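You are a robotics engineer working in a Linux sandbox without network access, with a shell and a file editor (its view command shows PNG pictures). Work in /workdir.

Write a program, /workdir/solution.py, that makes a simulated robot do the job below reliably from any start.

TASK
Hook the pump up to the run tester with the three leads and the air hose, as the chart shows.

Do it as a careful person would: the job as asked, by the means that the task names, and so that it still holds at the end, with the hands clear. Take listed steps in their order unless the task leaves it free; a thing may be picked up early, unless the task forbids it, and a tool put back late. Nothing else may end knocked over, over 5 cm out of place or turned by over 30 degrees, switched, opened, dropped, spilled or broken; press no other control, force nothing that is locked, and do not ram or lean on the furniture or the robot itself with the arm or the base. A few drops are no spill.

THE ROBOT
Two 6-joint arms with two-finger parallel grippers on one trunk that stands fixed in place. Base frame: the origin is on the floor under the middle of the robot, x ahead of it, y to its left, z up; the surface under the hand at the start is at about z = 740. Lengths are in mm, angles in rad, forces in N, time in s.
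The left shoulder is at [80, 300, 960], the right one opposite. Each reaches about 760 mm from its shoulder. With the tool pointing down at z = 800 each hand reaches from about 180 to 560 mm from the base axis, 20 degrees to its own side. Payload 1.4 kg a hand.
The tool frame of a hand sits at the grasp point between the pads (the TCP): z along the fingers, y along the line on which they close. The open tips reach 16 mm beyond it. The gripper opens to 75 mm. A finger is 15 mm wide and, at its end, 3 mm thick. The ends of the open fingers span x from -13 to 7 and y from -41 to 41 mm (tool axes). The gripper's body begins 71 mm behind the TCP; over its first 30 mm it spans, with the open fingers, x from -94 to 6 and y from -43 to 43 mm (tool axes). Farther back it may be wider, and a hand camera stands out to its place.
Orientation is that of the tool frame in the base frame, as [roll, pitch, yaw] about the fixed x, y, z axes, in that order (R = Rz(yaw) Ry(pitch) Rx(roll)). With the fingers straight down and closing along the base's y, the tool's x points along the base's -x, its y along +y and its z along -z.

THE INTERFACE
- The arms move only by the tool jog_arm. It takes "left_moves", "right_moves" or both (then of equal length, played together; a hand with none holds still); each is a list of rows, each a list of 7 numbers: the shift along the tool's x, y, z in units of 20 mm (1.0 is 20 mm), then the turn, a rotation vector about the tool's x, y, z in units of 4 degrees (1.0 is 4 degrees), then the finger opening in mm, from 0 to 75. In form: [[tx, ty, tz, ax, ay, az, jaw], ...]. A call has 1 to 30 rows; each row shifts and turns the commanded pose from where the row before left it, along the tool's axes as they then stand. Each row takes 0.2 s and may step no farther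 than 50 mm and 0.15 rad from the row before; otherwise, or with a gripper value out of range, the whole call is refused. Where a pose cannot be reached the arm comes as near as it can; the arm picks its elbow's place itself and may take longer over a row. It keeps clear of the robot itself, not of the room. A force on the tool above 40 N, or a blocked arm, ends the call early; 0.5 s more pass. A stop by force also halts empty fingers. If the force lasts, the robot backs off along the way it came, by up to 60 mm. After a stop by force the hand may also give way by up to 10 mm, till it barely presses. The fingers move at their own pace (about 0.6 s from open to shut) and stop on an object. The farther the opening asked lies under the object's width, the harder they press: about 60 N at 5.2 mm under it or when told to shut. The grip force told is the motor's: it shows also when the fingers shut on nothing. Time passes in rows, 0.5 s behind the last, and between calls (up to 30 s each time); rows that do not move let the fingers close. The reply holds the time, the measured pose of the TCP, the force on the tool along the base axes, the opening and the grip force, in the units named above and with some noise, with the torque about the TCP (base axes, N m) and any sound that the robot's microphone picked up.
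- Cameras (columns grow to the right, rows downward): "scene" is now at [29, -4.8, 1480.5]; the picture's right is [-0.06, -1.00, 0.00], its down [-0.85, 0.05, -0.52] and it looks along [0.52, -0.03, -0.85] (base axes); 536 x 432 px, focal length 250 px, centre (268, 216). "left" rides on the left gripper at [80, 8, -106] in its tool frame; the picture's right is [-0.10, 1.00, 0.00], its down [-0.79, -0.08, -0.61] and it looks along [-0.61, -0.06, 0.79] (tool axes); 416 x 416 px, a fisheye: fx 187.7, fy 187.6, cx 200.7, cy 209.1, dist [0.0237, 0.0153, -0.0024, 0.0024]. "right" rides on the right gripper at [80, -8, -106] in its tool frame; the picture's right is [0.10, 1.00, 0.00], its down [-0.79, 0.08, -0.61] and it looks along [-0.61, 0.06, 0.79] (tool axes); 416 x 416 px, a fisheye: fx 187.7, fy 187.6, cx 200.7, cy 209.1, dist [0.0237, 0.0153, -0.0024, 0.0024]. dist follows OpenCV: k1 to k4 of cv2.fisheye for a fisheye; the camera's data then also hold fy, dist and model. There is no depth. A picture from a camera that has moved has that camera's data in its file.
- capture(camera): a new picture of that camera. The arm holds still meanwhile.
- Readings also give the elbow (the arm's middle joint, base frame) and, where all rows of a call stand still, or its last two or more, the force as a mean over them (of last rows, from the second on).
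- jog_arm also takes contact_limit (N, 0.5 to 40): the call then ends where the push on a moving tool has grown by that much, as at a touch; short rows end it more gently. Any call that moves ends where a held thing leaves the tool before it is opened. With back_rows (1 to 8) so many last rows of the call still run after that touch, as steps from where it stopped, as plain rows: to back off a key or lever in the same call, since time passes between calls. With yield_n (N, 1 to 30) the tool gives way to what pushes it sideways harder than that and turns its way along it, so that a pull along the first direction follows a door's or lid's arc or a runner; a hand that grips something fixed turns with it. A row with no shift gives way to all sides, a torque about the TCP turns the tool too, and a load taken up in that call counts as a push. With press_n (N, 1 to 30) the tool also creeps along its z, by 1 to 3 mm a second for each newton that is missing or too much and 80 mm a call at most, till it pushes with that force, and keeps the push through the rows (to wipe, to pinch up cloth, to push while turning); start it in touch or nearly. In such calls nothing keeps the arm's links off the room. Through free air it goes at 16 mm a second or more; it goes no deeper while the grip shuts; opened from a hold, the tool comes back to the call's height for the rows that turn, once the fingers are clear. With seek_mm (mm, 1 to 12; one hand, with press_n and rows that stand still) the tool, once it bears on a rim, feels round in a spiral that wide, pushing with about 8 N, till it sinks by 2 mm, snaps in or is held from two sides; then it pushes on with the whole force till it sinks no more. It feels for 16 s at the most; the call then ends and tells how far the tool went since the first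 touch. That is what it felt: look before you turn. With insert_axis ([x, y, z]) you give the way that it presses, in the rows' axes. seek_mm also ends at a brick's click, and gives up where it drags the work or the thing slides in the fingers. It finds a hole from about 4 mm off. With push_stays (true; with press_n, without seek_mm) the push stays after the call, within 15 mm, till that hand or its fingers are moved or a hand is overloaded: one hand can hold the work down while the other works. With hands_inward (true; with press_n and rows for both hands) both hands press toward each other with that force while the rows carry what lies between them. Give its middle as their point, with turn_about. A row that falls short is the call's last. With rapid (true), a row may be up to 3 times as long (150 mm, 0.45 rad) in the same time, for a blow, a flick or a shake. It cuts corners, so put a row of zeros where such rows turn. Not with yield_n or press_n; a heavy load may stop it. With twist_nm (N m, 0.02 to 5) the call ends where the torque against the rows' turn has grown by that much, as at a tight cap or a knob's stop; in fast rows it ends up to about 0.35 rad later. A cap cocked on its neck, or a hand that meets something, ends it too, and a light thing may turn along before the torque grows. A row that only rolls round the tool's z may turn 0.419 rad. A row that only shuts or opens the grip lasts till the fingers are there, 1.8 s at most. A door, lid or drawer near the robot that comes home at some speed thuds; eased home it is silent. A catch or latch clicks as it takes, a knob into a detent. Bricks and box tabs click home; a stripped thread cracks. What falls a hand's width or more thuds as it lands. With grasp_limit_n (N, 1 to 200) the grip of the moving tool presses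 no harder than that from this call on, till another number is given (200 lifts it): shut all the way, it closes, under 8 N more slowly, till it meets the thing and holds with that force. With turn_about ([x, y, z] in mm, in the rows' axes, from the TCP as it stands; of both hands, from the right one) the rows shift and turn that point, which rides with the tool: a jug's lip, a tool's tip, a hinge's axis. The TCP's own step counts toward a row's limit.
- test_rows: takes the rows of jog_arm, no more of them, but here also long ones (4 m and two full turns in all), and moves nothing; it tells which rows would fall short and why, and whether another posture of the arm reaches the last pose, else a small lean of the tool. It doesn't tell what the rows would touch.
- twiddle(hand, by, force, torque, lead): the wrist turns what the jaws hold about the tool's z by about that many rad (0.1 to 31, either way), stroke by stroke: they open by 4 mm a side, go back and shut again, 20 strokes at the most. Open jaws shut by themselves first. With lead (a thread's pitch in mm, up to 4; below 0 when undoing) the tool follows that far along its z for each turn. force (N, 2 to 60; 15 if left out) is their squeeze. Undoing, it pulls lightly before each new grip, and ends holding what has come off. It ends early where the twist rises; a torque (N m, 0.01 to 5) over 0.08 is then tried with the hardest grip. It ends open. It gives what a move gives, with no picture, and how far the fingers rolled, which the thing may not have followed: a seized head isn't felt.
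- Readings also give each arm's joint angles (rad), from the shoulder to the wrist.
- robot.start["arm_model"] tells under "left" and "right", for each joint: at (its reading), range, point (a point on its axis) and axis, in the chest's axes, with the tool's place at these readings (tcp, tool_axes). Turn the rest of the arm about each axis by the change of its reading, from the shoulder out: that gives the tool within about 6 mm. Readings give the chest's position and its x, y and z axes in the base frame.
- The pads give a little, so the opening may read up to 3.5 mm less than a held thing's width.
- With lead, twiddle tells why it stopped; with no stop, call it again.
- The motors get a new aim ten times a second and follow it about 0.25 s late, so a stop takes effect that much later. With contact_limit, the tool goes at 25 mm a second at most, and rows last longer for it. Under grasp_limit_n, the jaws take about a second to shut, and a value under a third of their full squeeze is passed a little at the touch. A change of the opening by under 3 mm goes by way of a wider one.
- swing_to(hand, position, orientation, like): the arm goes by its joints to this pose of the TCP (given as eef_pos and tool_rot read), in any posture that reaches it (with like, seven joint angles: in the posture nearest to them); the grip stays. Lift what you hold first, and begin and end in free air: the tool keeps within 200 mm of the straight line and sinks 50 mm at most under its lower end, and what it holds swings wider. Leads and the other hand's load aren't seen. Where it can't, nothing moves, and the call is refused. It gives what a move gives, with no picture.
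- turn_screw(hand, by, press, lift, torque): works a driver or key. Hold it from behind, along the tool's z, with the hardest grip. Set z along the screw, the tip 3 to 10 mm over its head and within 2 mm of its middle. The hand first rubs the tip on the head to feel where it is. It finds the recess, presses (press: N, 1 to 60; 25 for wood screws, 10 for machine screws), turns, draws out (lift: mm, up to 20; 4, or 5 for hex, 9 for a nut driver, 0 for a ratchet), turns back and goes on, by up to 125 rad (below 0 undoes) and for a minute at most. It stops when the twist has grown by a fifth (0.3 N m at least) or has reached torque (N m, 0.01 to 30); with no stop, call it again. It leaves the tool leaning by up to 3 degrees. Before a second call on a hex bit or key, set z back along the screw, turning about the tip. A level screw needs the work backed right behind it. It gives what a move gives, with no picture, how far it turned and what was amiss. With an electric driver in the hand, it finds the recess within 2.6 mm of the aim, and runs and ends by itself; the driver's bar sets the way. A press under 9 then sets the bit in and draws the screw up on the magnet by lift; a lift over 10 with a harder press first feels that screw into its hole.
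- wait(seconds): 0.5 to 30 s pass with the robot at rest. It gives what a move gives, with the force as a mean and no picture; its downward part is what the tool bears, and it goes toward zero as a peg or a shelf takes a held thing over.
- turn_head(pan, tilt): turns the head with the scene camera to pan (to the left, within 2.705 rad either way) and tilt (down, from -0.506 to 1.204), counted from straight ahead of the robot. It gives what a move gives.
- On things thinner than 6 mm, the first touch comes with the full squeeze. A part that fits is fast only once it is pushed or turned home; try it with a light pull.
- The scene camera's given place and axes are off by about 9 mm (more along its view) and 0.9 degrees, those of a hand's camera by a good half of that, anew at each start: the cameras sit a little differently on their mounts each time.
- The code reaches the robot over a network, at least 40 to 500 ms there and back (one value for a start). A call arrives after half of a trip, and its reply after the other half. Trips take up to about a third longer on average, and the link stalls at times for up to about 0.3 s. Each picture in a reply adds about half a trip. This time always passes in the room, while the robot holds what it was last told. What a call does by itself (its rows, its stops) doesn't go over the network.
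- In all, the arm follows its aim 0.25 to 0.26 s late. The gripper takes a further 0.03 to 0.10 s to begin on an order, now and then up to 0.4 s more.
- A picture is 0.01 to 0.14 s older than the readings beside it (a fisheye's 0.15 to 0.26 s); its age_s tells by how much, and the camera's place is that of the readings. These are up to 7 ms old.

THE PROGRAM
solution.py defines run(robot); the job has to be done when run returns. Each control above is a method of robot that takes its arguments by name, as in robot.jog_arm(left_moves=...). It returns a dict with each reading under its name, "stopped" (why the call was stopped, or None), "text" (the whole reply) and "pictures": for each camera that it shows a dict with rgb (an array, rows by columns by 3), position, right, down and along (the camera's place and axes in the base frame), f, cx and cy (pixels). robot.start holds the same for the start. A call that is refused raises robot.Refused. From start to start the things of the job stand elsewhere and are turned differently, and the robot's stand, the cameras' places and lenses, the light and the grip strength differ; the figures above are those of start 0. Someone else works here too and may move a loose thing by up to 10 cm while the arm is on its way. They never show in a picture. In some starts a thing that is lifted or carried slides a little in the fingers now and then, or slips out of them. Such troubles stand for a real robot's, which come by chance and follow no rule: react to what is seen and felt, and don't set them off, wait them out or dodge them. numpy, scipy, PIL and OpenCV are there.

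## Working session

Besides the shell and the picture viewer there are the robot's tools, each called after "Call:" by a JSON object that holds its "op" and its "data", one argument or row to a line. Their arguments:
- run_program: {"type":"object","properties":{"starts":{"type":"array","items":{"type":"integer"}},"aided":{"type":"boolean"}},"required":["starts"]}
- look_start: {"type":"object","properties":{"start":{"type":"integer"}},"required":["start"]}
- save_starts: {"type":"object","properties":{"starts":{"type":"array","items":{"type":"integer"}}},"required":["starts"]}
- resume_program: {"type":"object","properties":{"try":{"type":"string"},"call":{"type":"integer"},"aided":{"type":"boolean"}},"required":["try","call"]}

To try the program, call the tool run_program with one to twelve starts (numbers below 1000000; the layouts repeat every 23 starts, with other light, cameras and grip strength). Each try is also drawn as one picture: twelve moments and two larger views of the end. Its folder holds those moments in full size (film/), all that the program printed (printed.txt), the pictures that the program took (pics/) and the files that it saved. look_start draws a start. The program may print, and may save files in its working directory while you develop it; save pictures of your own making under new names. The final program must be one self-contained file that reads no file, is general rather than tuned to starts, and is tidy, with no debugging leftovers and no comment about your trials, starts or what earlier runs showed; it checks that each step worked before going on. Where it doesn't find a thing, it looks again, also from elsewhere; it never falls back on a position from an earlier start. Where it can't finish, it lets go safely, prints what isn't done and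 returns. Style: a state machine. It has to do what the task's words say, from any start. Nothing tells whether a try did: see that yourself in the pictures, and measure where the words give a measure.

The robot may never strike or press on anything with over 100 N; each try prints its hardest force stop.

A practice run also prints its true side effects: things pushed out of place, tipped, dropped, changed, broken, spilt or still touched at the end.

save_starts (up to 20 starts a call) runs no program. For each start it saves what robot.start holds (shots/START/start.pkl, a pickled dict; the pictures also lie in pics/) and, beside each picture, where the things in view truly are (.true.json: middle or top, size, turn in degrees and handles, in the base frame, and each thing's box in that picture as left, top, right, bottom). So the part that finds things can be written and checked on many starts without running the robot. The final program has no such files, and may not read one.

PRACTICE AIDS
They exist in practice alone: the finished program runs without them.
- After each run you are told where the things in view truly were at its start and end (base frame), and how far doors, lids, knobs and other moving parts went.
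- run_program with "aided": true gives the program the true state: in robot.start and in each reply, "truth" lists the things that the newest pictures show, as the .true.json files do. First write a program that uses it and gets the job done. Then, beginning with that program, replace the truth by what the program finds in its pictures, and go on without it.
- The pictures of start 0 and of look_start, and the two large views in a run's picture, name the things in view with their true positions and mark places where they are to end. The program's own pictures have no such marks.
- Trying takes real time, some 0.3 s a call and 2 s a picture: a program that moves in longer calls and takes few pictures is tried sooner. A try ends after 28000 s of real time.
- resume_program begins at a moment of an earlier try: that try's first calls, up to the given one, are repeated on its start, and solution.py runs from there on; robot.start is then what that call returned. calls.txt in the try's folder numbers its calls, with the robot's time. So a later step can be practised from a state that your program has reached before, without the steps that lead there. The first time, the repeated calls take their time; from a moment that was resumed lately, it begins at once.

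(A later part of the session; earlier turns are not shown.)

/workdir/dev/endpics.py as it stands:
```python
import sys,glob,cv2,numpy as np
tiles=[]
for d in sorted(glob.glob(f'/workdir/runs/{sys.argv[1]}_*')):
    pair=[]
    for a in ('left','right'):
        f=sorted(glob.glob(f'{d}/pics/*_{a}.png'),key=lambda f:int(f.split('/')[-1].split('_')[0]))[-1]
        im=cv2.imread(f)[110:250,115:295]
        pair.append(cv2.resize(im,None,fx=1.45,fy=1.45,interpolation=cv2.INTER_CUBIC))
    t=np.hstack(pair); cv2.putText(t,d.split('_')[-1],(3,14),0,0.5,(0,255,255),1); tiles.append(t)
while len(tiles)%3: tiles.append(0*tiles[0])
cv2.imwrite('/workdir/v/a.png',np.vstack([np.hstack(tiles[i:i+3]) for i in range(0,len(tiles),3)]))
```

Call:
{"op": "run_program", "data": {
  "starts": [210,211,212,213,214,215,216,217,219,223,227,229]
}}

```text
start 210: the program ran to its end; ended at 1001 s after 361 calls; force stops 0; side effects: none; picture: runs/048_start210/film.png
truly, at the start (base frame, mm): red test lead middle [386.0, 404.0, 743.0]; red plug middle [388.0, 261.0, 746.0], turned 9.0 degrees; red plug middle [431.0, 268.0, 746.0], turned 9.0 degrees; blue test lead middle [397.0, -277.0, 743.0]; blue plug middle [342.0, -152.0, 746.0], turned 38.0 degrees; blue plug middle [382.0, -136.0, 746.0], turned 11.0 degrees; purple test lead middle [469.0, 252.0, 743.0]; purple plug middle [427.0, 114.0, 746.0], turned -8.0 degrees; purple plug middle [471.0, 108.0, 746.0], turned -8.0 degrees; yellow air hose middle [396.0, -328.0, 746.0]; hose plug middle [462.0, -200.0, 748.0], turned -41.0 degrees; hose plug middle [497.0, -227.0, 747.0], turned -36.0 degrees
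truly, at the end (base frame, mm): red test lead middle [415.0, 10.0, 770.0]; red plug middle [519.0, -154.0, 802.0], turned -109.0 degrees; red plug middle [519.0, 172.0, 802.0], turned 91.0 degrees; blue test lead middle [443.0, 6.0, 792.0]; blue plug middle [519.0, 144.0, 802.0], turned -90.0 degrees; blue plug middle [519.0, -190.0, 802.0], turned -90.0 degrees; purple test lead middle [423.0, -7.0, 773.0]; purple plug middle [519.0, -118.0, 802.0], turned -90.0 degrees; purple plug middle [520.0, 116.0, 802.0], turned 91.0 degrees; yellow air hose middle [430.0, -78.0, 786.0]; hose plug middle [519.0, 83.0, 802.0], turned 94.0 degrees; hose plug middle [519.0, -237.0, 802.0], turned 90.0 degrees
All eight plugs are home.

start 211: the program ran to its end; ended at 3842 s after 1374 calls; force stops 0; side effects: none; picture: runs/048_start211/film.png
truly, at the start (base frame, mm): red test lead middle [351.0, 255.0, 743.0]; red plug middle [331.0, 128.0, 746.0], turned -22.0 degrees; red plug middle [372.0, 111.0, 746.0], turned -22.0 degrees; blue test lead middle [302.0, -324.0, 743.0]; blue plug middle [250.0, -190.0, 746.0], turned 14.0 degrees; blue plug middle [294.0, -181.0, 746.0], turned 11.0 degrees; purple test lead middle [403.0, 365.0, 743.0]; purple plug middle [371.0, 225.0, 746.0], turned -4.0 degrees; purple plug middle [415.0, 222.0, 746.0], turned -4.0 degrees; yellow air hose middle [306.0, -252.0, 746.0]; hose plug middle [289.0, -109.0, 747.0], turned -5.0 degrees; hose plug middle [335.0, -114.0, 747.0], turned -2.0 degrees; finished twin pump middle [537.0, 122.0, 859.0], turned -90.0 degrees; hook-up chart middle [784.0, -67.0, 948.0], turned -93.0 degrees
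truly, at the end (base frame, mm): red test lead middle [396.0, 7.0, 788.0]; red plug middle [468.0, 172.0, 802.0], turned 92.0 degrees; red plug middle [469.0, -154.0, 802.0], turned -90.0 degrees; blue test lead middle [369.0, -19.0, 771.0]; blue plug middle [469.0, 144.0, 802.0], turned -89.0 degrees; blue plug middle [468.0, -190.0, 802.0], turned -88.0 degrees; purple test lead middle [376.0, -11.0, 765.0]; purple plug middle [469.0, -118.0, 802.0], turned 90.0 degrees; purple plug middle [469.0, 116.0, 802.0], turned 92.0 degrees; yellow air hose middle [359.0, -68.0, 773.0]; hose plug middle [469.0, 84.0, 801.0], turned -86.0 degrees; hose plug middle [469.0, -237.0, 802.0], turned -90.0 degrees
lift: stopped in row 4 (left hand): the held thing left the tool; the commanded pose is now the measured one
bring: the cable is caught
withdraw: the plug does not go home
lay_down: the cable is caught
put_down: the cable is caught
lay_down: the cable is caught
pick: something holds the hand back
lay_down: the cable is caught
lay_down: the cable is caught
lay_down: the cable is caught
pick: the fingers came down on something
lay_down: the cable is caught
lay_down: the cable is caught
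pick: the fingers shut to 4.3 mm
lay_down: the cable is caught
lay_down: the cable is caught
lay_down: the cable is caught
lay_down: the cable is caught
All eight plugs are home.

start 212: the program ran to its end; ended at 1083 s after 425 calls; force stops 0; side effects: none; picture: runs/048_start212/film.png
truly, at the start (base frame, mm): red test lead middle [363.0, 390.0, 743.0]; red plug middle [359.0, 246.0, 746.0], turned 7.0 degrees; red plug middle [403.0, 253.0, 746.0], turned 8.0 degrees; blue test lead middle [505.0, -187.0, 743.0]; blue plug middle [477.0, -47.0, 746.0], turned 2.0 degrees; blue plug middle [521.0, -45.0, 746.0], turned 2.0 degrees; purple test lead middle [392.0, 481.0, 744.0]; purple plug middle [447.0, 349.0, 746.0], turned 25.0 degrees; purple plug middle [484.0, 372.0, 746.0], turned 33.0 degrees; yellow air hose middle [417.0, -166.0, 744.0]; hose plug middle [339.0, -47.0, 747.0], turned 26.0 degrees; hose plug middle [379.0, -27.0, 747.0], turned 25.0 degrees; finished twin pump middle [587.0, 222.0, 859.0], turned -90.0 degrees
truly, at the end (base frame, mm): red test lead middle [410.0, 110.0, 777.0]; red plug middle [519.0, -54.0, 802.0], turned 90.0 degrees; red plug middle [519.0, 272.0, 802.0], turned 92.0 degrees; blue test lead middle [456.0, 64.0, 799.0]; blue plug middle [518.0, -90.0, 802.0], turned 92.0 degrees; blue plug middle [519.0, 243.0, 802.0], turned 92.0 degrees; purple test lead middle [427.0, 109.0, 771.0]; purple plug middle [518.0, -18.0, 802.0], turned 90.0 degrees; purple plug middle [520.0, 216.0, 802.0], turned 91.0 degrees; yellow air hose middle [409.0, 23.0, 775.0]; hose plug middle [519.0, 183.0, 802.0], turned -87.0 degrees; hose plug middle [519.0, -138.0, 802.0], turned -90.0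 degrees
inspect: no way to grasp the blue lead
pick: the fingers came down on something
All eight plugs are home.

start 213: the program ran to its end; ended at 1656 s after 610 calls; force stops 0; side effects: none; picture: runs/048_start213/film.png
truly, at the start (base frame, mm): red test lead middle [346.0, 257.0, 743.0]; red plug middle [376.0, 117.0, 746.0], turned 21.0 degrees; red plug middle [417.0, 133.0, 746.0], turned 21.0 degrees; blue test lead middle [374.0, -310.0, 743.0]; blue plug middle [304.0, -179.0, 746.0], turned 22.0 degrees; blue plug middle [344.0, -177.0, 746.0], turned 23.0 degrees; purple test lead middle [414.0, 360.0, 743.0]; purple plug middle [402.0, 217.0, 746.0], turned 4.0 degrees; purple plug middle [446.0, 220.0, 746.0], turned 4.0 degrees; yellow air hose middle [400.0, -221.0, 745.0]; hose plug middle [342.0, -92.0, 747.0], turned 15.0 degrees; hose plug middle [385.0, -78.0, 747.0], turned 15.0 degrees
truly, at the end (base frame, mm): red test lead middle [394.0, 43.0, 763.0]; red plug middle [468.0, -104.0, 801.0], turned 92.0 degrees; red plug middle [469.0, 222.0, 802.0], turned 90.0 degrees; blue test lead middle [421.0, 22.0, 800.0]; blue plug middle [469.0, -140.0, 802.0], turned -91.0 degrees; blue plug middle [469.0, 194.0, 802.0], turned 88.0 degrees; purple test lead middle [354.0, 50.0, 776.0]; purple plug middle [469.0, 166.0, 802.0], turned -89.0 degrees; purple plug middle [469.0, -68.0, 802.0], turned -89.0 degrees; yellow air hose middle [446.0, -4.0, 780.0]; hose plug middle [469.0, -188.0, 802.0], turned 86.0 degrees; hose plug middle [468.0, 134.0, 802.0], turned 89.0 degrees
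lay_down: the cable is caught
pick: the fingers came down on something
lay_down: the cable is caught
measure: the plug sits too far askew
All eight plugs are home.

start 214: the program ran to its end; ended at 1253 s after 482 calls; force stops 0; side effects: none; picture: runs/048_start214/film.png
truly, at the start (base frame, mm): red test lead middle [357.0, 352.0, 743.0]; red plug middle [308.0, 217.0, 746.0], turned -11.0 degrees; red plug middle [352.0, 209.0, 746.0], turned -11.0 degrees; blue test lead middle [222.0, -190.0, 733.0]; blue plug middle [261.0, -53.0, 746.0], turned -28.0 degrees; blue plug middle [300.0, -74.0, 746.0], turned -28.0 degrees; purple test lead middle [546.0, 463.0, 743.0]; purple plug middle [447.0, 358.0, 746.0], turned -35.0 degrees; purple plug middle [484.0, 334.0, 746.0], turned -34.0 degrees; yellow air hose middle [512.0, -223.0, 744.0]; hose plug middle [464.0, -89.0, 747.0], turned 11.0 degrees; hose plug middle [508.0, -80.0, 747.0], turned 11.0 degrees; finished twin pump middle [587.0, 222.0, 859.0], turned -90.0 degrees
truly, at the end (base frame, mm): red test lead middle [443.0, 98.0, 783.0]; red plug middle [519.0, 272.0, 802.0], turned 92.0 degrees; red plug middle [519.0, -54.0, 802.0], turned 89.0 degrees; blue test lead middle [417.0, 79.0, 775.0]; blue plug middle [519.0, 244.0, 802.0], turned -89.0 degrees; blue plug middle [519.0, -90.0, 802.0], turned -90.0 degrees; purple test lead middle [408.0, 99.0, 774.0]; purple plug middle [519.0, -18.0, 802.0], turned 89.0 degrees; purple plug middle [519.0, 216.0, 802.0], turned 90.0 degrees; yellow air hose middle [410.0, 20.0, 777.0]; hose plug middle [519.0, 183.0, 802.0], turned -80.0 degrees; hose plug middle [519.0, -137.0, 802.0], turned -91.0 degrees
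pick: something holds the hand back
withdraw: the plug does not go home
All eight plugs are home.

start 215: the program ran to its end; ended at 1287 s after 467 calls; force stops 0; side effects: none; picture: runs/048_start215/film.png
truly, at the start (base frame, mm): red test lead middle [318.0, 233.0, 743.0]; red plug middle [365.0, 98.0, 746.0], turned 28.0 degrees; red plug middle [404.0, 118.0, 746.0], turned 28.0 degrees; blue test lead middle [338.0, -288.0, 743.0]; blue plug middle [237.0, -187.0, 746.0], turned 36.0 degrees; blue plug middle [272.0, -161.0, 746.0], turned 36.0 degrees; purple test lead middle [391.0, 395.0, 743.0]; purple plug middle [372.0, 253.0, 746.0], turned 1.0 degrees; purple plug middle [416.0, 254.0, 746.0], turned 1.0 degrees; yellow air hose middle [438.0, -213.0, 744.0]; hose plug middle [349.0, -102.0, 747.0], turned 30.0 degrees; hose plug middle [387.0, -80.0, 747.0], turned 30.0 degrees; finished twin pump middle [537.0, 172.0, 859.0], turned -90.0 degrees
truly, at the end (base frame, mm): red test lead middle [366.0, 59.0, 769.0]; red plug middle [469.0, -104.0, 802.0], turned 92.0 degrees; red plug middle [470.0, 222.0, 802.0], turned 91.0 degrees; blue test lead middle [405.0, 24.0, 800.0]; blue plug middle [470.0, 194.0, 802.0], turned 91.0 degrees; blue plug middle [469.0, -140.0, 802.0], turned -91.0 degrees; purple test lead middle [402.0, 87.0, 782.0]; purple plug middle [469.0, -68.0, 802.0], turned -91.0 degrees; purple plug middle [469.0, 166.0, 802.0], turned 92.0 degrees; yellow air hose middle [386.0, -20.0, 773.0]; hose plug middle [469.0, -187.0, 802.0], turned -90.0 degrees; hose plug middle [470.0, 134.0, 802.0], turned 91.0 degrees
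inspect: no plug of the air hose lies here
inspect: no plug of the blue lead lies here
lay_down: the cable is caught
All eight plugs are home.

start 216: the program ran to its end; ended at 1460 s after 539 calls; force stops 0; side effects: none; picture: runs/048_start216/film.png
truly, at the start (base frame, mm): red test lead middle [394.0, 461.0, 743.0]; red plug middle [312.0, 344.0, 746.0], turned -26.0 degrees; red plug middle [352.0, 325.0, 746.0], turned -26.0 degrees; blue test lead middle [305.0, -176.0, 743.0]; blue plug middle [215.0, -65.0, 746.0], turned 30.0 degrees; blue plug middle [253.0, -43.0, 746.0], turned 30.0 degrees; purple test lead middle [546.0, 556.0, 743.0]; purple plug middle [505.0, 419.0, 746.0], turned -8.0 degrees; purple plug middle [549.0, 413.0, 746.0], turned -8.0 degrees; yellow air hose middle [340.0, -221.0, 746.0]; hose plug middle [406.0, -94.0, 748.0], turned -40.0 degrees; hose plug middle [443.0, -120.0, 747.0], turned -36.0 degrees
truly, at the end (base frame, mm): red test lead middle [396.0, 107.0, 785.0]; red plug middle [469.0, -54.0, 802.0], turned 90.0 degrees; red plug middle [469.0, 272.0, 802.0], turned 92.0 degrees; blue test lead middle [406.0, 107.0, 792.0]; blue plug middle [470.0, 245.0, 802.0], turned 91.0 degrees; blue plug middle [469.0, -90.0, 802.0], turned -90.0 degrees; purple test lead middle [390.0, 85.0, 781.0]; purple plug middle [469.0, 216.0, 802.0], turned 91.0 degrees; purple plug middle [469.0, -18.0, 802.0], turned 89.0 degrees; yellow air hose middle [391.0, 22.0, 779.0]; hose plug middle [469.0, 184.0, 802.0], turned 95.0 degrees; hose plug middle [469.0, -138.0, 802.0], turned 91.0 degrees; head gasket middle [405.0, -820.0, 758.0], turned -90.0 degrees
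bring: stopped in row 3 (left hand): the held thing left the tool; the commanded pose is now the measured one
All eight plugs are home.

start 217: the program ran to its end; ended at 2156 s after 835 calls; force stops 0; side effects: none; picture: runs/048_start217/film.png
truly, at the start (base frame, mm): red test lead middle [415.0, 393.0, 743.0]; red plug middle [321.0, 285.0, 746.0], turned -32.0 degrees; red plug middle [359.0, 262.0, 746.0], turned -32.0 degrees; blue test lead middle [395.0, -230.0, 743.0]; blue plug middle [453.0, -100.0, 746.0], turned -28.0 degrees; blue plug middle [490.0, -123.0, 746.0], turned -34.0 degrees; purple test lead middle [479.0, 273.0, 743.0]; purple plug middle [443.0, 141.0, 746.0], turned -19.0 degrees; purple plug middle [484.0, 127.0, 746.0], turned -19.0 degrees; yellow air hose middle [371.0, -194.0, 746.0]; hose plug middle [329.0, -57.0, 747.0], turned 9.0 degrees; hose plug middle [373.0, -51.0, 747.0], turned 9.0 degrees; finished twin pump middle [587.0, 172.0, 859.0], turned -90.0 degrees
truly, at the end (base frame, mm): red test lead middle [460.0, 69.0, 801.0]; red plug middle [519.0, -104.0, 802.0], turned 92.0 degrees; red plug middle [519.0, 222.0, 802.0], turned 91.0 degrees; blue test lead middle [433.0, 5.0, 785.0]; blue plug middle [519.0, 194.0, 801.0], turned -91.0 degrees; blue plug middle [519.0, -140.0, 802.0], turned 92.0 degrees; purple test lead middle [398.0, 64.0, 776.0]; purple plug middle [518.0, 166.0, 802.0], turned -89.0 degrees; purple plug middle [519.0, -68.0, 802.0], turned -89.0 degrees; yellow air hose middle [411.0, -29.0, 774.0]; hose plug middle [518.0, 134.0, 802.0], turned -88.0 degrees; hose plug middle [519.0, -188.0, 802.0], turned -90.0 degrees
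lay_down: the cable is caught
pick: the fingers came down on something
bring: stopped in row 7 (right hand): the held thing left the tool; the commanded pose is now the measured one
pick: the fingers came down on something
pick: the fingers came down on something
withdraw: the plug does not go home
lay_down: the cable is caught
lay_down: the cable is caught
pick: the fingers came down on something
lay_down: the cable is caught
lay_down: the cable is caught
All eight plugs are home.

start 219: the program ran to its end; ended at 1256 s after 488 calls; force stops 1, the hardest at 40 N; side effects: none; picture: runs/048_start219/film.png
truly, at the start (base frame, mm): red test lead middle [455.0, 469.0, 743.0]; red plug middle [356.0, 360.0, 746.0], turned -36.0 degrees; red plug middle [397.0, 343.0, 746.0], turned -34.0 degrees; blue test lead middle [380.0, -179.0, 743.0]; blue plug middle [383.0, -36.0, 746.0], turned -10.0 degrees; blue plug middle [427.0, -44.0, 746.0], turned -10.0 degrees; purple test lead middle [552.0, 535.0, 743.0]; purple plug middle [575.0, 394.0, 746.0], turned 14.0 degrees; yellow air hose middle [546.0, -274.0, 744.0]; hose plug middle [463.0, -157.0, 747.0], turned 26.0 degrees; hose plug middle [503.0, -138.0, 747.0], turned 26.0 degrees; finished twin pump middle [587.0, 222.0, 859.0], turned -90.0 degrees
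truly, at the end (base frame, mm): red test lead middle [444.0, 108.0, 785.0]; red plug middle [519.0, -54.0, 802.0], turned 89.0 degrees; red plug middle [519.0, 271.0, 802.0], turned 91.0 degrees; blue test lead middle [435.0, 69.0, 783.0]; blue plug middle [519.0, -90.0, 802.0], turned -90.0 degrees; blue plug middle [519.0, 244.0, 802.0], turned 90.0 degrees; purple test lead middle [422.0, 106.0, 771.0]; purple plug middle [519.0, 216.0, 802.0], turned 91.0 degrees; purple plug middle [519.0, -18.0, 802.0], turned -91.0 degrees; yellow air hose middle [419.0, -4.0, 775.0]; hose plug middle [519.0, 183.0, 802.0], turned -68.0 degrees; hose plug middle [518.0, -138.0, 802.0], turned -89.0 degrees; head gasket middle [455.0, -820.0, 758.0], turned -90.0 degrees
lay_down: the cable is caught
put_down: the cable is caught
lay_down: the cable is caught
pick: the fingers came down on something
All eight plugs are home.

start 223: the program ran to its end; ended at 856 s after 351 calls; force stops 0; side effects: none; picture: runs/048_start223/film.png
truly, at the start (base frame, mm): red test lead middle [327.0, 405.0, 743.0]; red plug middle [263.0, 277.0, 746.0], turned -18.0 degrees; red plug middle [305.0, 264.0, 746.0], turned -18.0 degrees; blue test lead middle [316.0, -236.0, 743.0]; blue plug middle [219.0, -130.0, 746.0], turned 28.0 degrees; blue plug middle [257.0, -106.0, 746.0], turned 33.0 degrees; purple test lead middle [398.0, 500.0, 743.0]; purple plug middle [426.0, 360.0, 746.0], turned 16.0 degrees; purple plug middle [468.0, 375.0, 746.0], turned 22.0 degrees; yellow air hose middle [319.0, -181.0, 746.0]; hose plug middle [336.0, -40.0, 747.0], turned -18.0 degrees; hose plug middle [380.0, -51.0, 747.0], turned -15.0 degrees; finished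 twin pump middle [537.0, 222.0, 859.0], turned -90.0 degrees
truly, at the end (base frame, mm): red test lead middle [392.0, 100.0, 778.0]; red plug middle [469.0, -54.0, 802.0], turned -89.0 degrees; red plug middle [468.0, 272.0, 802.0], turned -89.0 degrees; blue test lead middle [384.0, 92.0, 783.0]; blue plug middle [468.0, 244.0, 802.0], turned -89.0 degrees; blue plug middle [469.0, -90.0, 802.0], turned -90.0 degrees; purple test lead middle [367.0, 97.0, 776.0]; purple plug middle [469.0, -18.0, 802.0], turned -90.0 degrees; purple plug middle [469.0, 216.0, 802.0], turned 91.0 degrees; yellow air hose middle [358.0, 24.0, 777.0]; hose plug middle [469.0, 184.0, 802.0], turned -80.0 degrees; hose plug middle [469.0, -138.0, 802.0], turned -90.0 degrees; head gasket middle [405.0, -820.0, 758.0], turned -90.0 degrees
All eight plugs are home.

start 227: the program ran to its end; ended at 1572 s after 567 calls; force stops 0; side effects: none; picture: runs/048_start227/film.png
truly, at the start (base frame, mm): red test lead middle [316.0, 288.0, 743.0]; red plug middle [316.0, 145.0, 746.0], turned 9.0 degrees; red plug middle [359.0, 152.0, 746.0], turned 9.0 degrees; blue test lead middle [470.0, -291.0, 743.0]; blue plug middle [407.0, -162.0, 746.0], turned 18.0 degrees; blue plug middle [449.0, -149.0, 746.0], turned 17.0 degrees; purple test lead middle [445.0, 484.0, 743.0]; purple plug middle [483.0, 346.0, 746.0], turned 24.0 degrees; purple plug middle [523.0, 363.0, 746.0], turned 24.0 degrees; yellow air hose middle [424.0, -211.0, 745.0]; hose plug middle [351.0, -88.0, 747.0], turned 22.0 degrees; hose plug middle [391.0, -71.0, 747.0], turned 22.0 degrees; finished twin pump middle [537.0, 172.0, 859.0], turned -90.0 degrees
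truly, at the end (base frame, mm): red test lead middle [379.0, 27.0, 778.0]; red plug middle [468.0, -104.0, 802.0], turned 92.0 degrees; red plug middle [469.0, 222.0, 802.0], turned 92.0 degrees; blue test lead middle [392.0, 39.0, 792.0]; blue plug middle [469.0, -140.0, 802.0], turned 89.0 degrees; blue plug middle [469.0, 194.0, 802.0], turned -90.0 degrees; purple test lead middle [367.0, 45.0, 764.0]; purple plug middle [469.0, 166.0, 802.0], turned 92.0 degrees; purple plug middle [469.0, -68.0, 802.0], turned 91.0 degrees; yellow air hose middle [380.0, -30.0, 775.0]; hose plug middle [469.0, 133.0, 802.0], turned 95.0 degrees; hose plug middle [469.0, -188.0, 802.0], turned 92.0 degrees
lay_down: the cable is caught
inspect: no plug of the blue lead lies here
lay_down: the cable is caught
inspect: no plug of the blue lead lies here
withdraw: the plug does not go home
lay_down: the cable is caught
All eight plugs are home.

start 229: the program ran to its end; ended at 1094 s after 437 calls; force stops 0; side effects: none; picture: runs/048_start229/film.png
truly, at the start (base frame, mm): red test lead middle [326.0, 279.0, 743.0]; red plug middle [330.0, 136.0, 746.0], turned 10.0 degrees; red plug middle [373.0, 144.0, 746.0], turned 10.0 degrees; blue test lead middle [360.0, -356.0, 743.0]; blue plug middle [302.0, -226.0, 746.0], turned 15.0 degrees; blue plug middle [345.0, -214.0, 746.0], turned 15.0 degrees; purple test lead middle [452.0, 229.0, 743.0]; purple plug middle [455.0, 86.0, 746.0], turned 10.0 degrees; purple plug middle [498.0, 93.0, 746.0], turned 10.0 degrees; yellow air hose middle [485.0, -329.0, 744.0]; hose plug middle [444.0, -192.0, 747.0], turned 8.0 degrees; hose plug middle [488.0, -186.0, 747.0], turned 8.0 degrees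; finished twin pump middle [587.0, 122.0, 859.0], turned -90.0 degrees
truly, at the end (base frame, mm): red test lead middle [410.0, 8.0, 784.0]; red plug middle [519.0, -154.0, 802.0], turned 89.0 degrees; red plug middle [519.0, 172.0, 802.0], turned 91.0 degrees; blue test lead middle [411.0, -26.0, 788.0]; blue plug middle [519.0, 144.0, 802.0], turned -91.0 degrees; blue plug middle [519.0, -190.0, 802.0], turned -89.0 degrees; purple test lead middle [394.0, -6.0, 777.0]; purple plug middle [519.0, 116.0, 802.0], turned -89.0 degrees; purple plug middle [519.0, -118.0, 802.0], turned -90.0 degrees; yellow air hose middle [422.0, -77.0, 781.0]; hose plug middle [519.0, -237.0, 802.0], turned -91.0 degrees; hose plug middle [519.0, 83.0, 802.0], turned -87.0 degrees
withdraw: the plug does not go home
right hand: the arm fell short
All eight plugs are home.
```

```bash
cd /workdir; md5sum solution.py dev/solution_v11.py; python3 dev/endpics.py 048
```

```text
7ea8ad518653b2011ee70e456234b016  solution.py
7ea8ad518653b2011ee70e456234b016  dev/solution_v11.py
```

View /workdir/v/a.png

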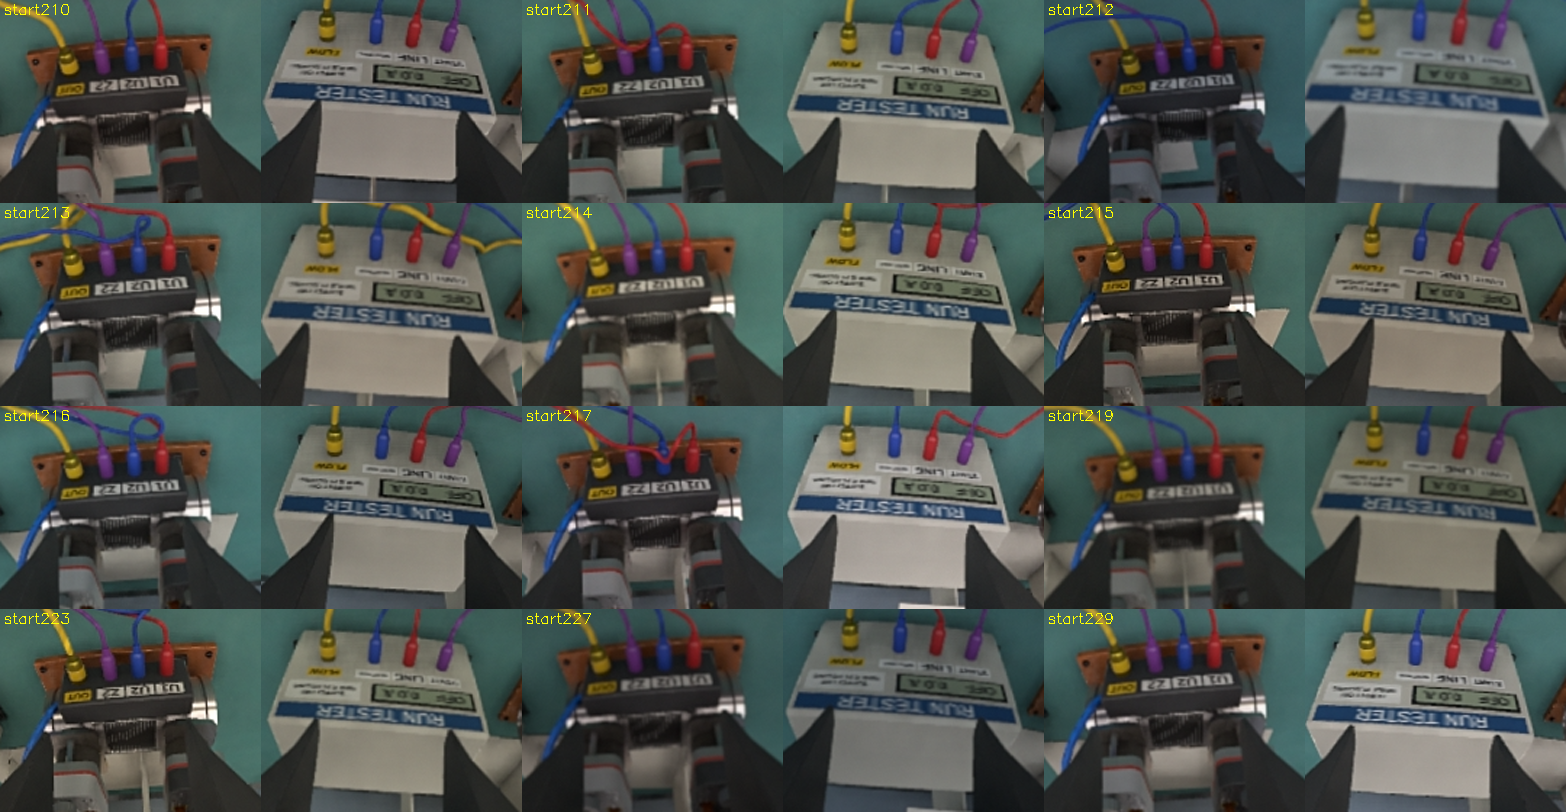

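```bash
cd /workdir; md5sum solution.py dev/solution_v11.py; wc -l solution.py; python3 -c "import ast;ast.parse(open('solution.py').read());print('parses')"; grep -nE "open\(|np\.load|imread|pickle|imwrite|\.save\(|truth" solution.py | head; ls; ls -dt */* 2>/dev/null | head -20
```

```text
7ea8ad518653b2011ee70e456234b016  solution.py
7ea8ad518653b2011ee70e456234b016  dev/solution_v11.py
1610 solution.py
parses
__pycache__
dev
pics
runs
shots
solution.py
src
start0
v
v/a.png
runs/048_start211
runs/048_start217
runs/048_start213
runs/048_start227
runs/048_start216
runs/048_start219
runs/048_start215
runs/048_start214
runs/048_start212
runs/048_start229
runs/048_start210
runs/048_start223
dev/src_v11
dev/solution_v11.py
__pycache__/solution.cpython-313.pyc
dev/core.py
runs/047_start204
dev/__pycache__
runs/046_start204
```

```bash
cd /workdir; sed -n 1,90p solution.py; grep -n -i "chart" solution.py
```

```text
"""Hook a pump up to a run tester with three leads and an air hose.

Poses are 4 x 4 matrices in the base frame (mm).  A plug's frame lies at its
shoulder, a socket's at its mouth; both have x along the way in and z up.
"""
import base64
import re
from dataclasses import dataclass, field
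from itertools import product

import cv2
import numpy as np
from scipy.optimize import least_squares
from scipy.spatial.transform import Rotation

TABLE = 740.0


# ---------------------------------------------------------------- geometry

def shift(x=0.0, y=0.0, z=0.0):
    pose = np.eye(4)
    pose[:3, 3] = x, y, z
    return pose


def turn(x=0.0, y=0.0, z=0.0):
    """The pose that turns by this rotation vector, in degrees."""
    pose = np.eye(4)
    pose[:3, :3] = Rotation.from_rotvec([x, y, z], degrees=True).as_matrix()
    return pose


def rotvec(pose):
    return Rotation.from_matrix(pose[..., :3, :3]).as_rotvec(degrees=True)


def inv(pose):
    return np.linalg.inv(pose)


def carry(pose, points):
    return np.asarray(points, float) @ np.swapaxes(pose[..., :3, :3], -1, -2) + (
        pose[..., None, :3, 3] if pose.ndim > 2 else pose[:3, 3])


def from_axes(axes, place):
    left, _, right = np.linalg.svd(np.array(axes, float).T)
    pose = shift(*place)
    pose[:3, :3] = left @ right
    return pose


def heading(pose):
    return np.degrees(np.arctan2(pose[1, 0], pose[0, 0]))


def distance(a, b):
    return np.linalg.norm(a[:3, 3] - b[:3, 3])


def hand(lean=0.0, roll=0.0):
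    """Tool axes for fingers that lean toward x, rolled about x, camera behind."""
    return turn(x=roll) @ turn(y=-lean) @ np.diag([-1.0, 1.0, -1.0, 1.0])


def line(a, b, step, least=0):
    """Poses on the straight way from a (left out) to b, at most step apart."""
    spin = rotvec(inv(a) @ b)
    count = int(max(distance(a, b) / step, np.linalg.norm(spin) / 6, least)) + 1
    return np.array([shift(*(b - a)[:3, 3] * part) @ a @ turn(*spin * part)
                     for part in np.arange(1, count + 1) / count])


def apart(poses, pose):
    """The distance of each pose from another one, seen from above."""
    return np.linalg.norm(poses[..., :2, 3] - pose[:2, 3], axis=-1)


def shaded(eyes, points, solids):
    """Whether a solid stands in each line of sight.  Solids are (frame, boxes)."""
    hit = False
    for frame, boxes in solids:
        start = carry(inv(frame), eyes)[..., None]
        ray = carry(inv(frame), points)[..., None] - start + 1e-9
        for box in np.reshape(boxes, (-1, 3, 2)):
            ends = (box - start) / ray
            hit = hit | (np.maximum(ends.min(-1).max(-1), 0) < np.minimum(ends.max(-1).min(-1), 1))
    return hit

324:    """The chart.  An outline is the radius at distances behind the shoulder."""
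```

```bash
cd /workdir; sed -n 315,350p solution.py; for d in runs/048_start*; do echo "== $d"; tail -n 2 $d/printed.txt; done
```

```text
    def tint(self, hues, spread=0.17):
        """From 0 to 1: how much of this lead's colour each pixel holds."""
        ratio = (hues[..., 0] + 1j * hues[..., 1]) / complex(*self.hue)
        share = np.clip(1.5 * ratio.real - 0.25, 0, 1) * np.clip(2.2 - np.abs(np.angle(ratio)) / spread, 0, 1)
        return share.astype(np.float32)


def make_leads(pump, tester):
    """The chart.  An outline is the radius at distances behind the shoulder."""
    banana = (0, 24, 28, 36, 38), (6.5, 6.5, 3, 3, 2)
    coupling = (0, 4, 5, 17, 18, 24, 27, 36), (6.5, 6.5, 8, 8, 6.5, 6.5, 4, 3.5)
    return [Lead('red lead', (1.35, 0.07), banana, {pump: 'U1', tester: 'LINE'}),
            Lead('blue lead', (0.19, 0.76), banana, {pump: 'U2', tester: 'NEUTRAL'}),
            Lead('purple lead', (0.68, 0.6), banana, {pump: 'Z2', tester: 'START'}),
            Lead('air hose', (0.41, -0.72), coupling, {pump: 'OUT', tester: 'FLOW'}, 90)]


def hues_of(rgb):
    """Each pixel's colour, less its brightness, counted from the mat's."""
    return (rgb[..., [0, 2]] - rgb[..., 1:2]) / (rgb.mean(-1, keepdims=True) + 15) - MAT_HUE


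def corners(box):
    return np.array(list(product(*np.reshape(box, (3, 2)))), float)


def filled(vertices):
    """Points on all the lines between the corners of a convex part."""
    first, second = np.triu_indices(len(vertices), 1)
    part = np.array([0.25, 0.5, 0.75])[:, None, None]
    points = np.vstack([vertices, *(vertices[first] * part + vertices[second] * (1 - part))])
    return points[np.sort(np.unique(np.round(points / 12), axis=0, return_index=True)[1])]


def blot(mask, pixels):
== runs/048_start210
All eight plugs are home.
== runs/048_start211
lay_down: the cable is caught
All eight plugs are home.
== runs/048_start212
pick: the fingers came down on something
All eight plugs are home.
== runs/048_start213
measure: the plug sits too far askew
All eight plugs are home.
== runs/048_start214
withdraw: the plug does not go home
All eight plugs are home.
== runs/048_start215
lay_down: the cable is caught
All eight plugs are home.
== runs/048_start216
bring: stopped in row 3 (left hand): the held thing left the tool; the commanded pose is now the measured one
All eight plugs are home.
== runs/048_start217
lay_down: the cable is caught
All eight plugs are home.
== runs/048_start219
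pick: the fingers came down on something
All eight plugs are home.
== runs/048_start223
All eight plugs are home.
== runs/048_start227
lay_down: the cable is caught
All eight plugs are home.
== runs/048_start229
right hand: the arm fell short
All eight plugs are home.
```

View /workdir/v/a.png

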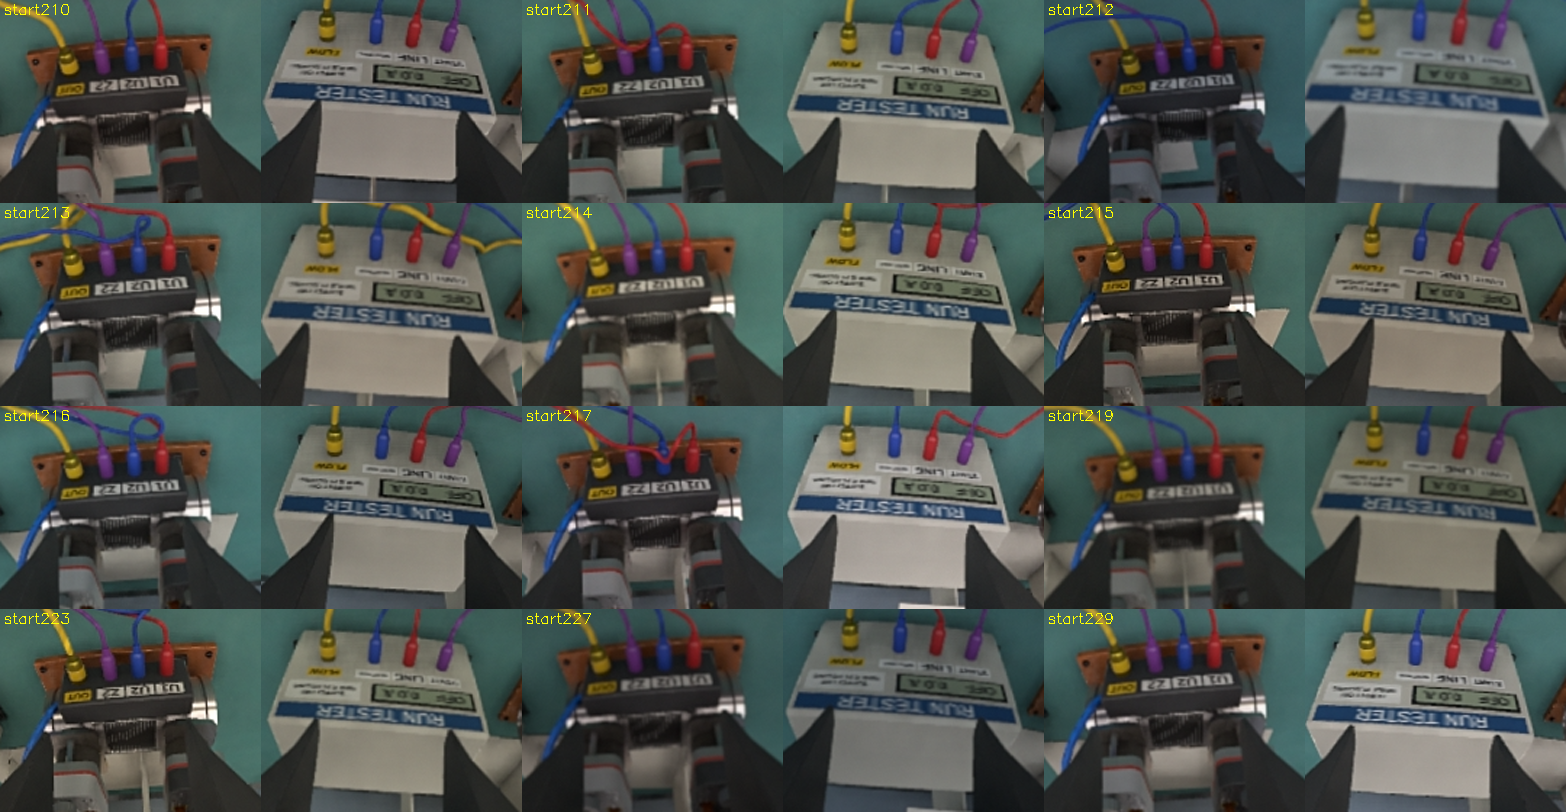

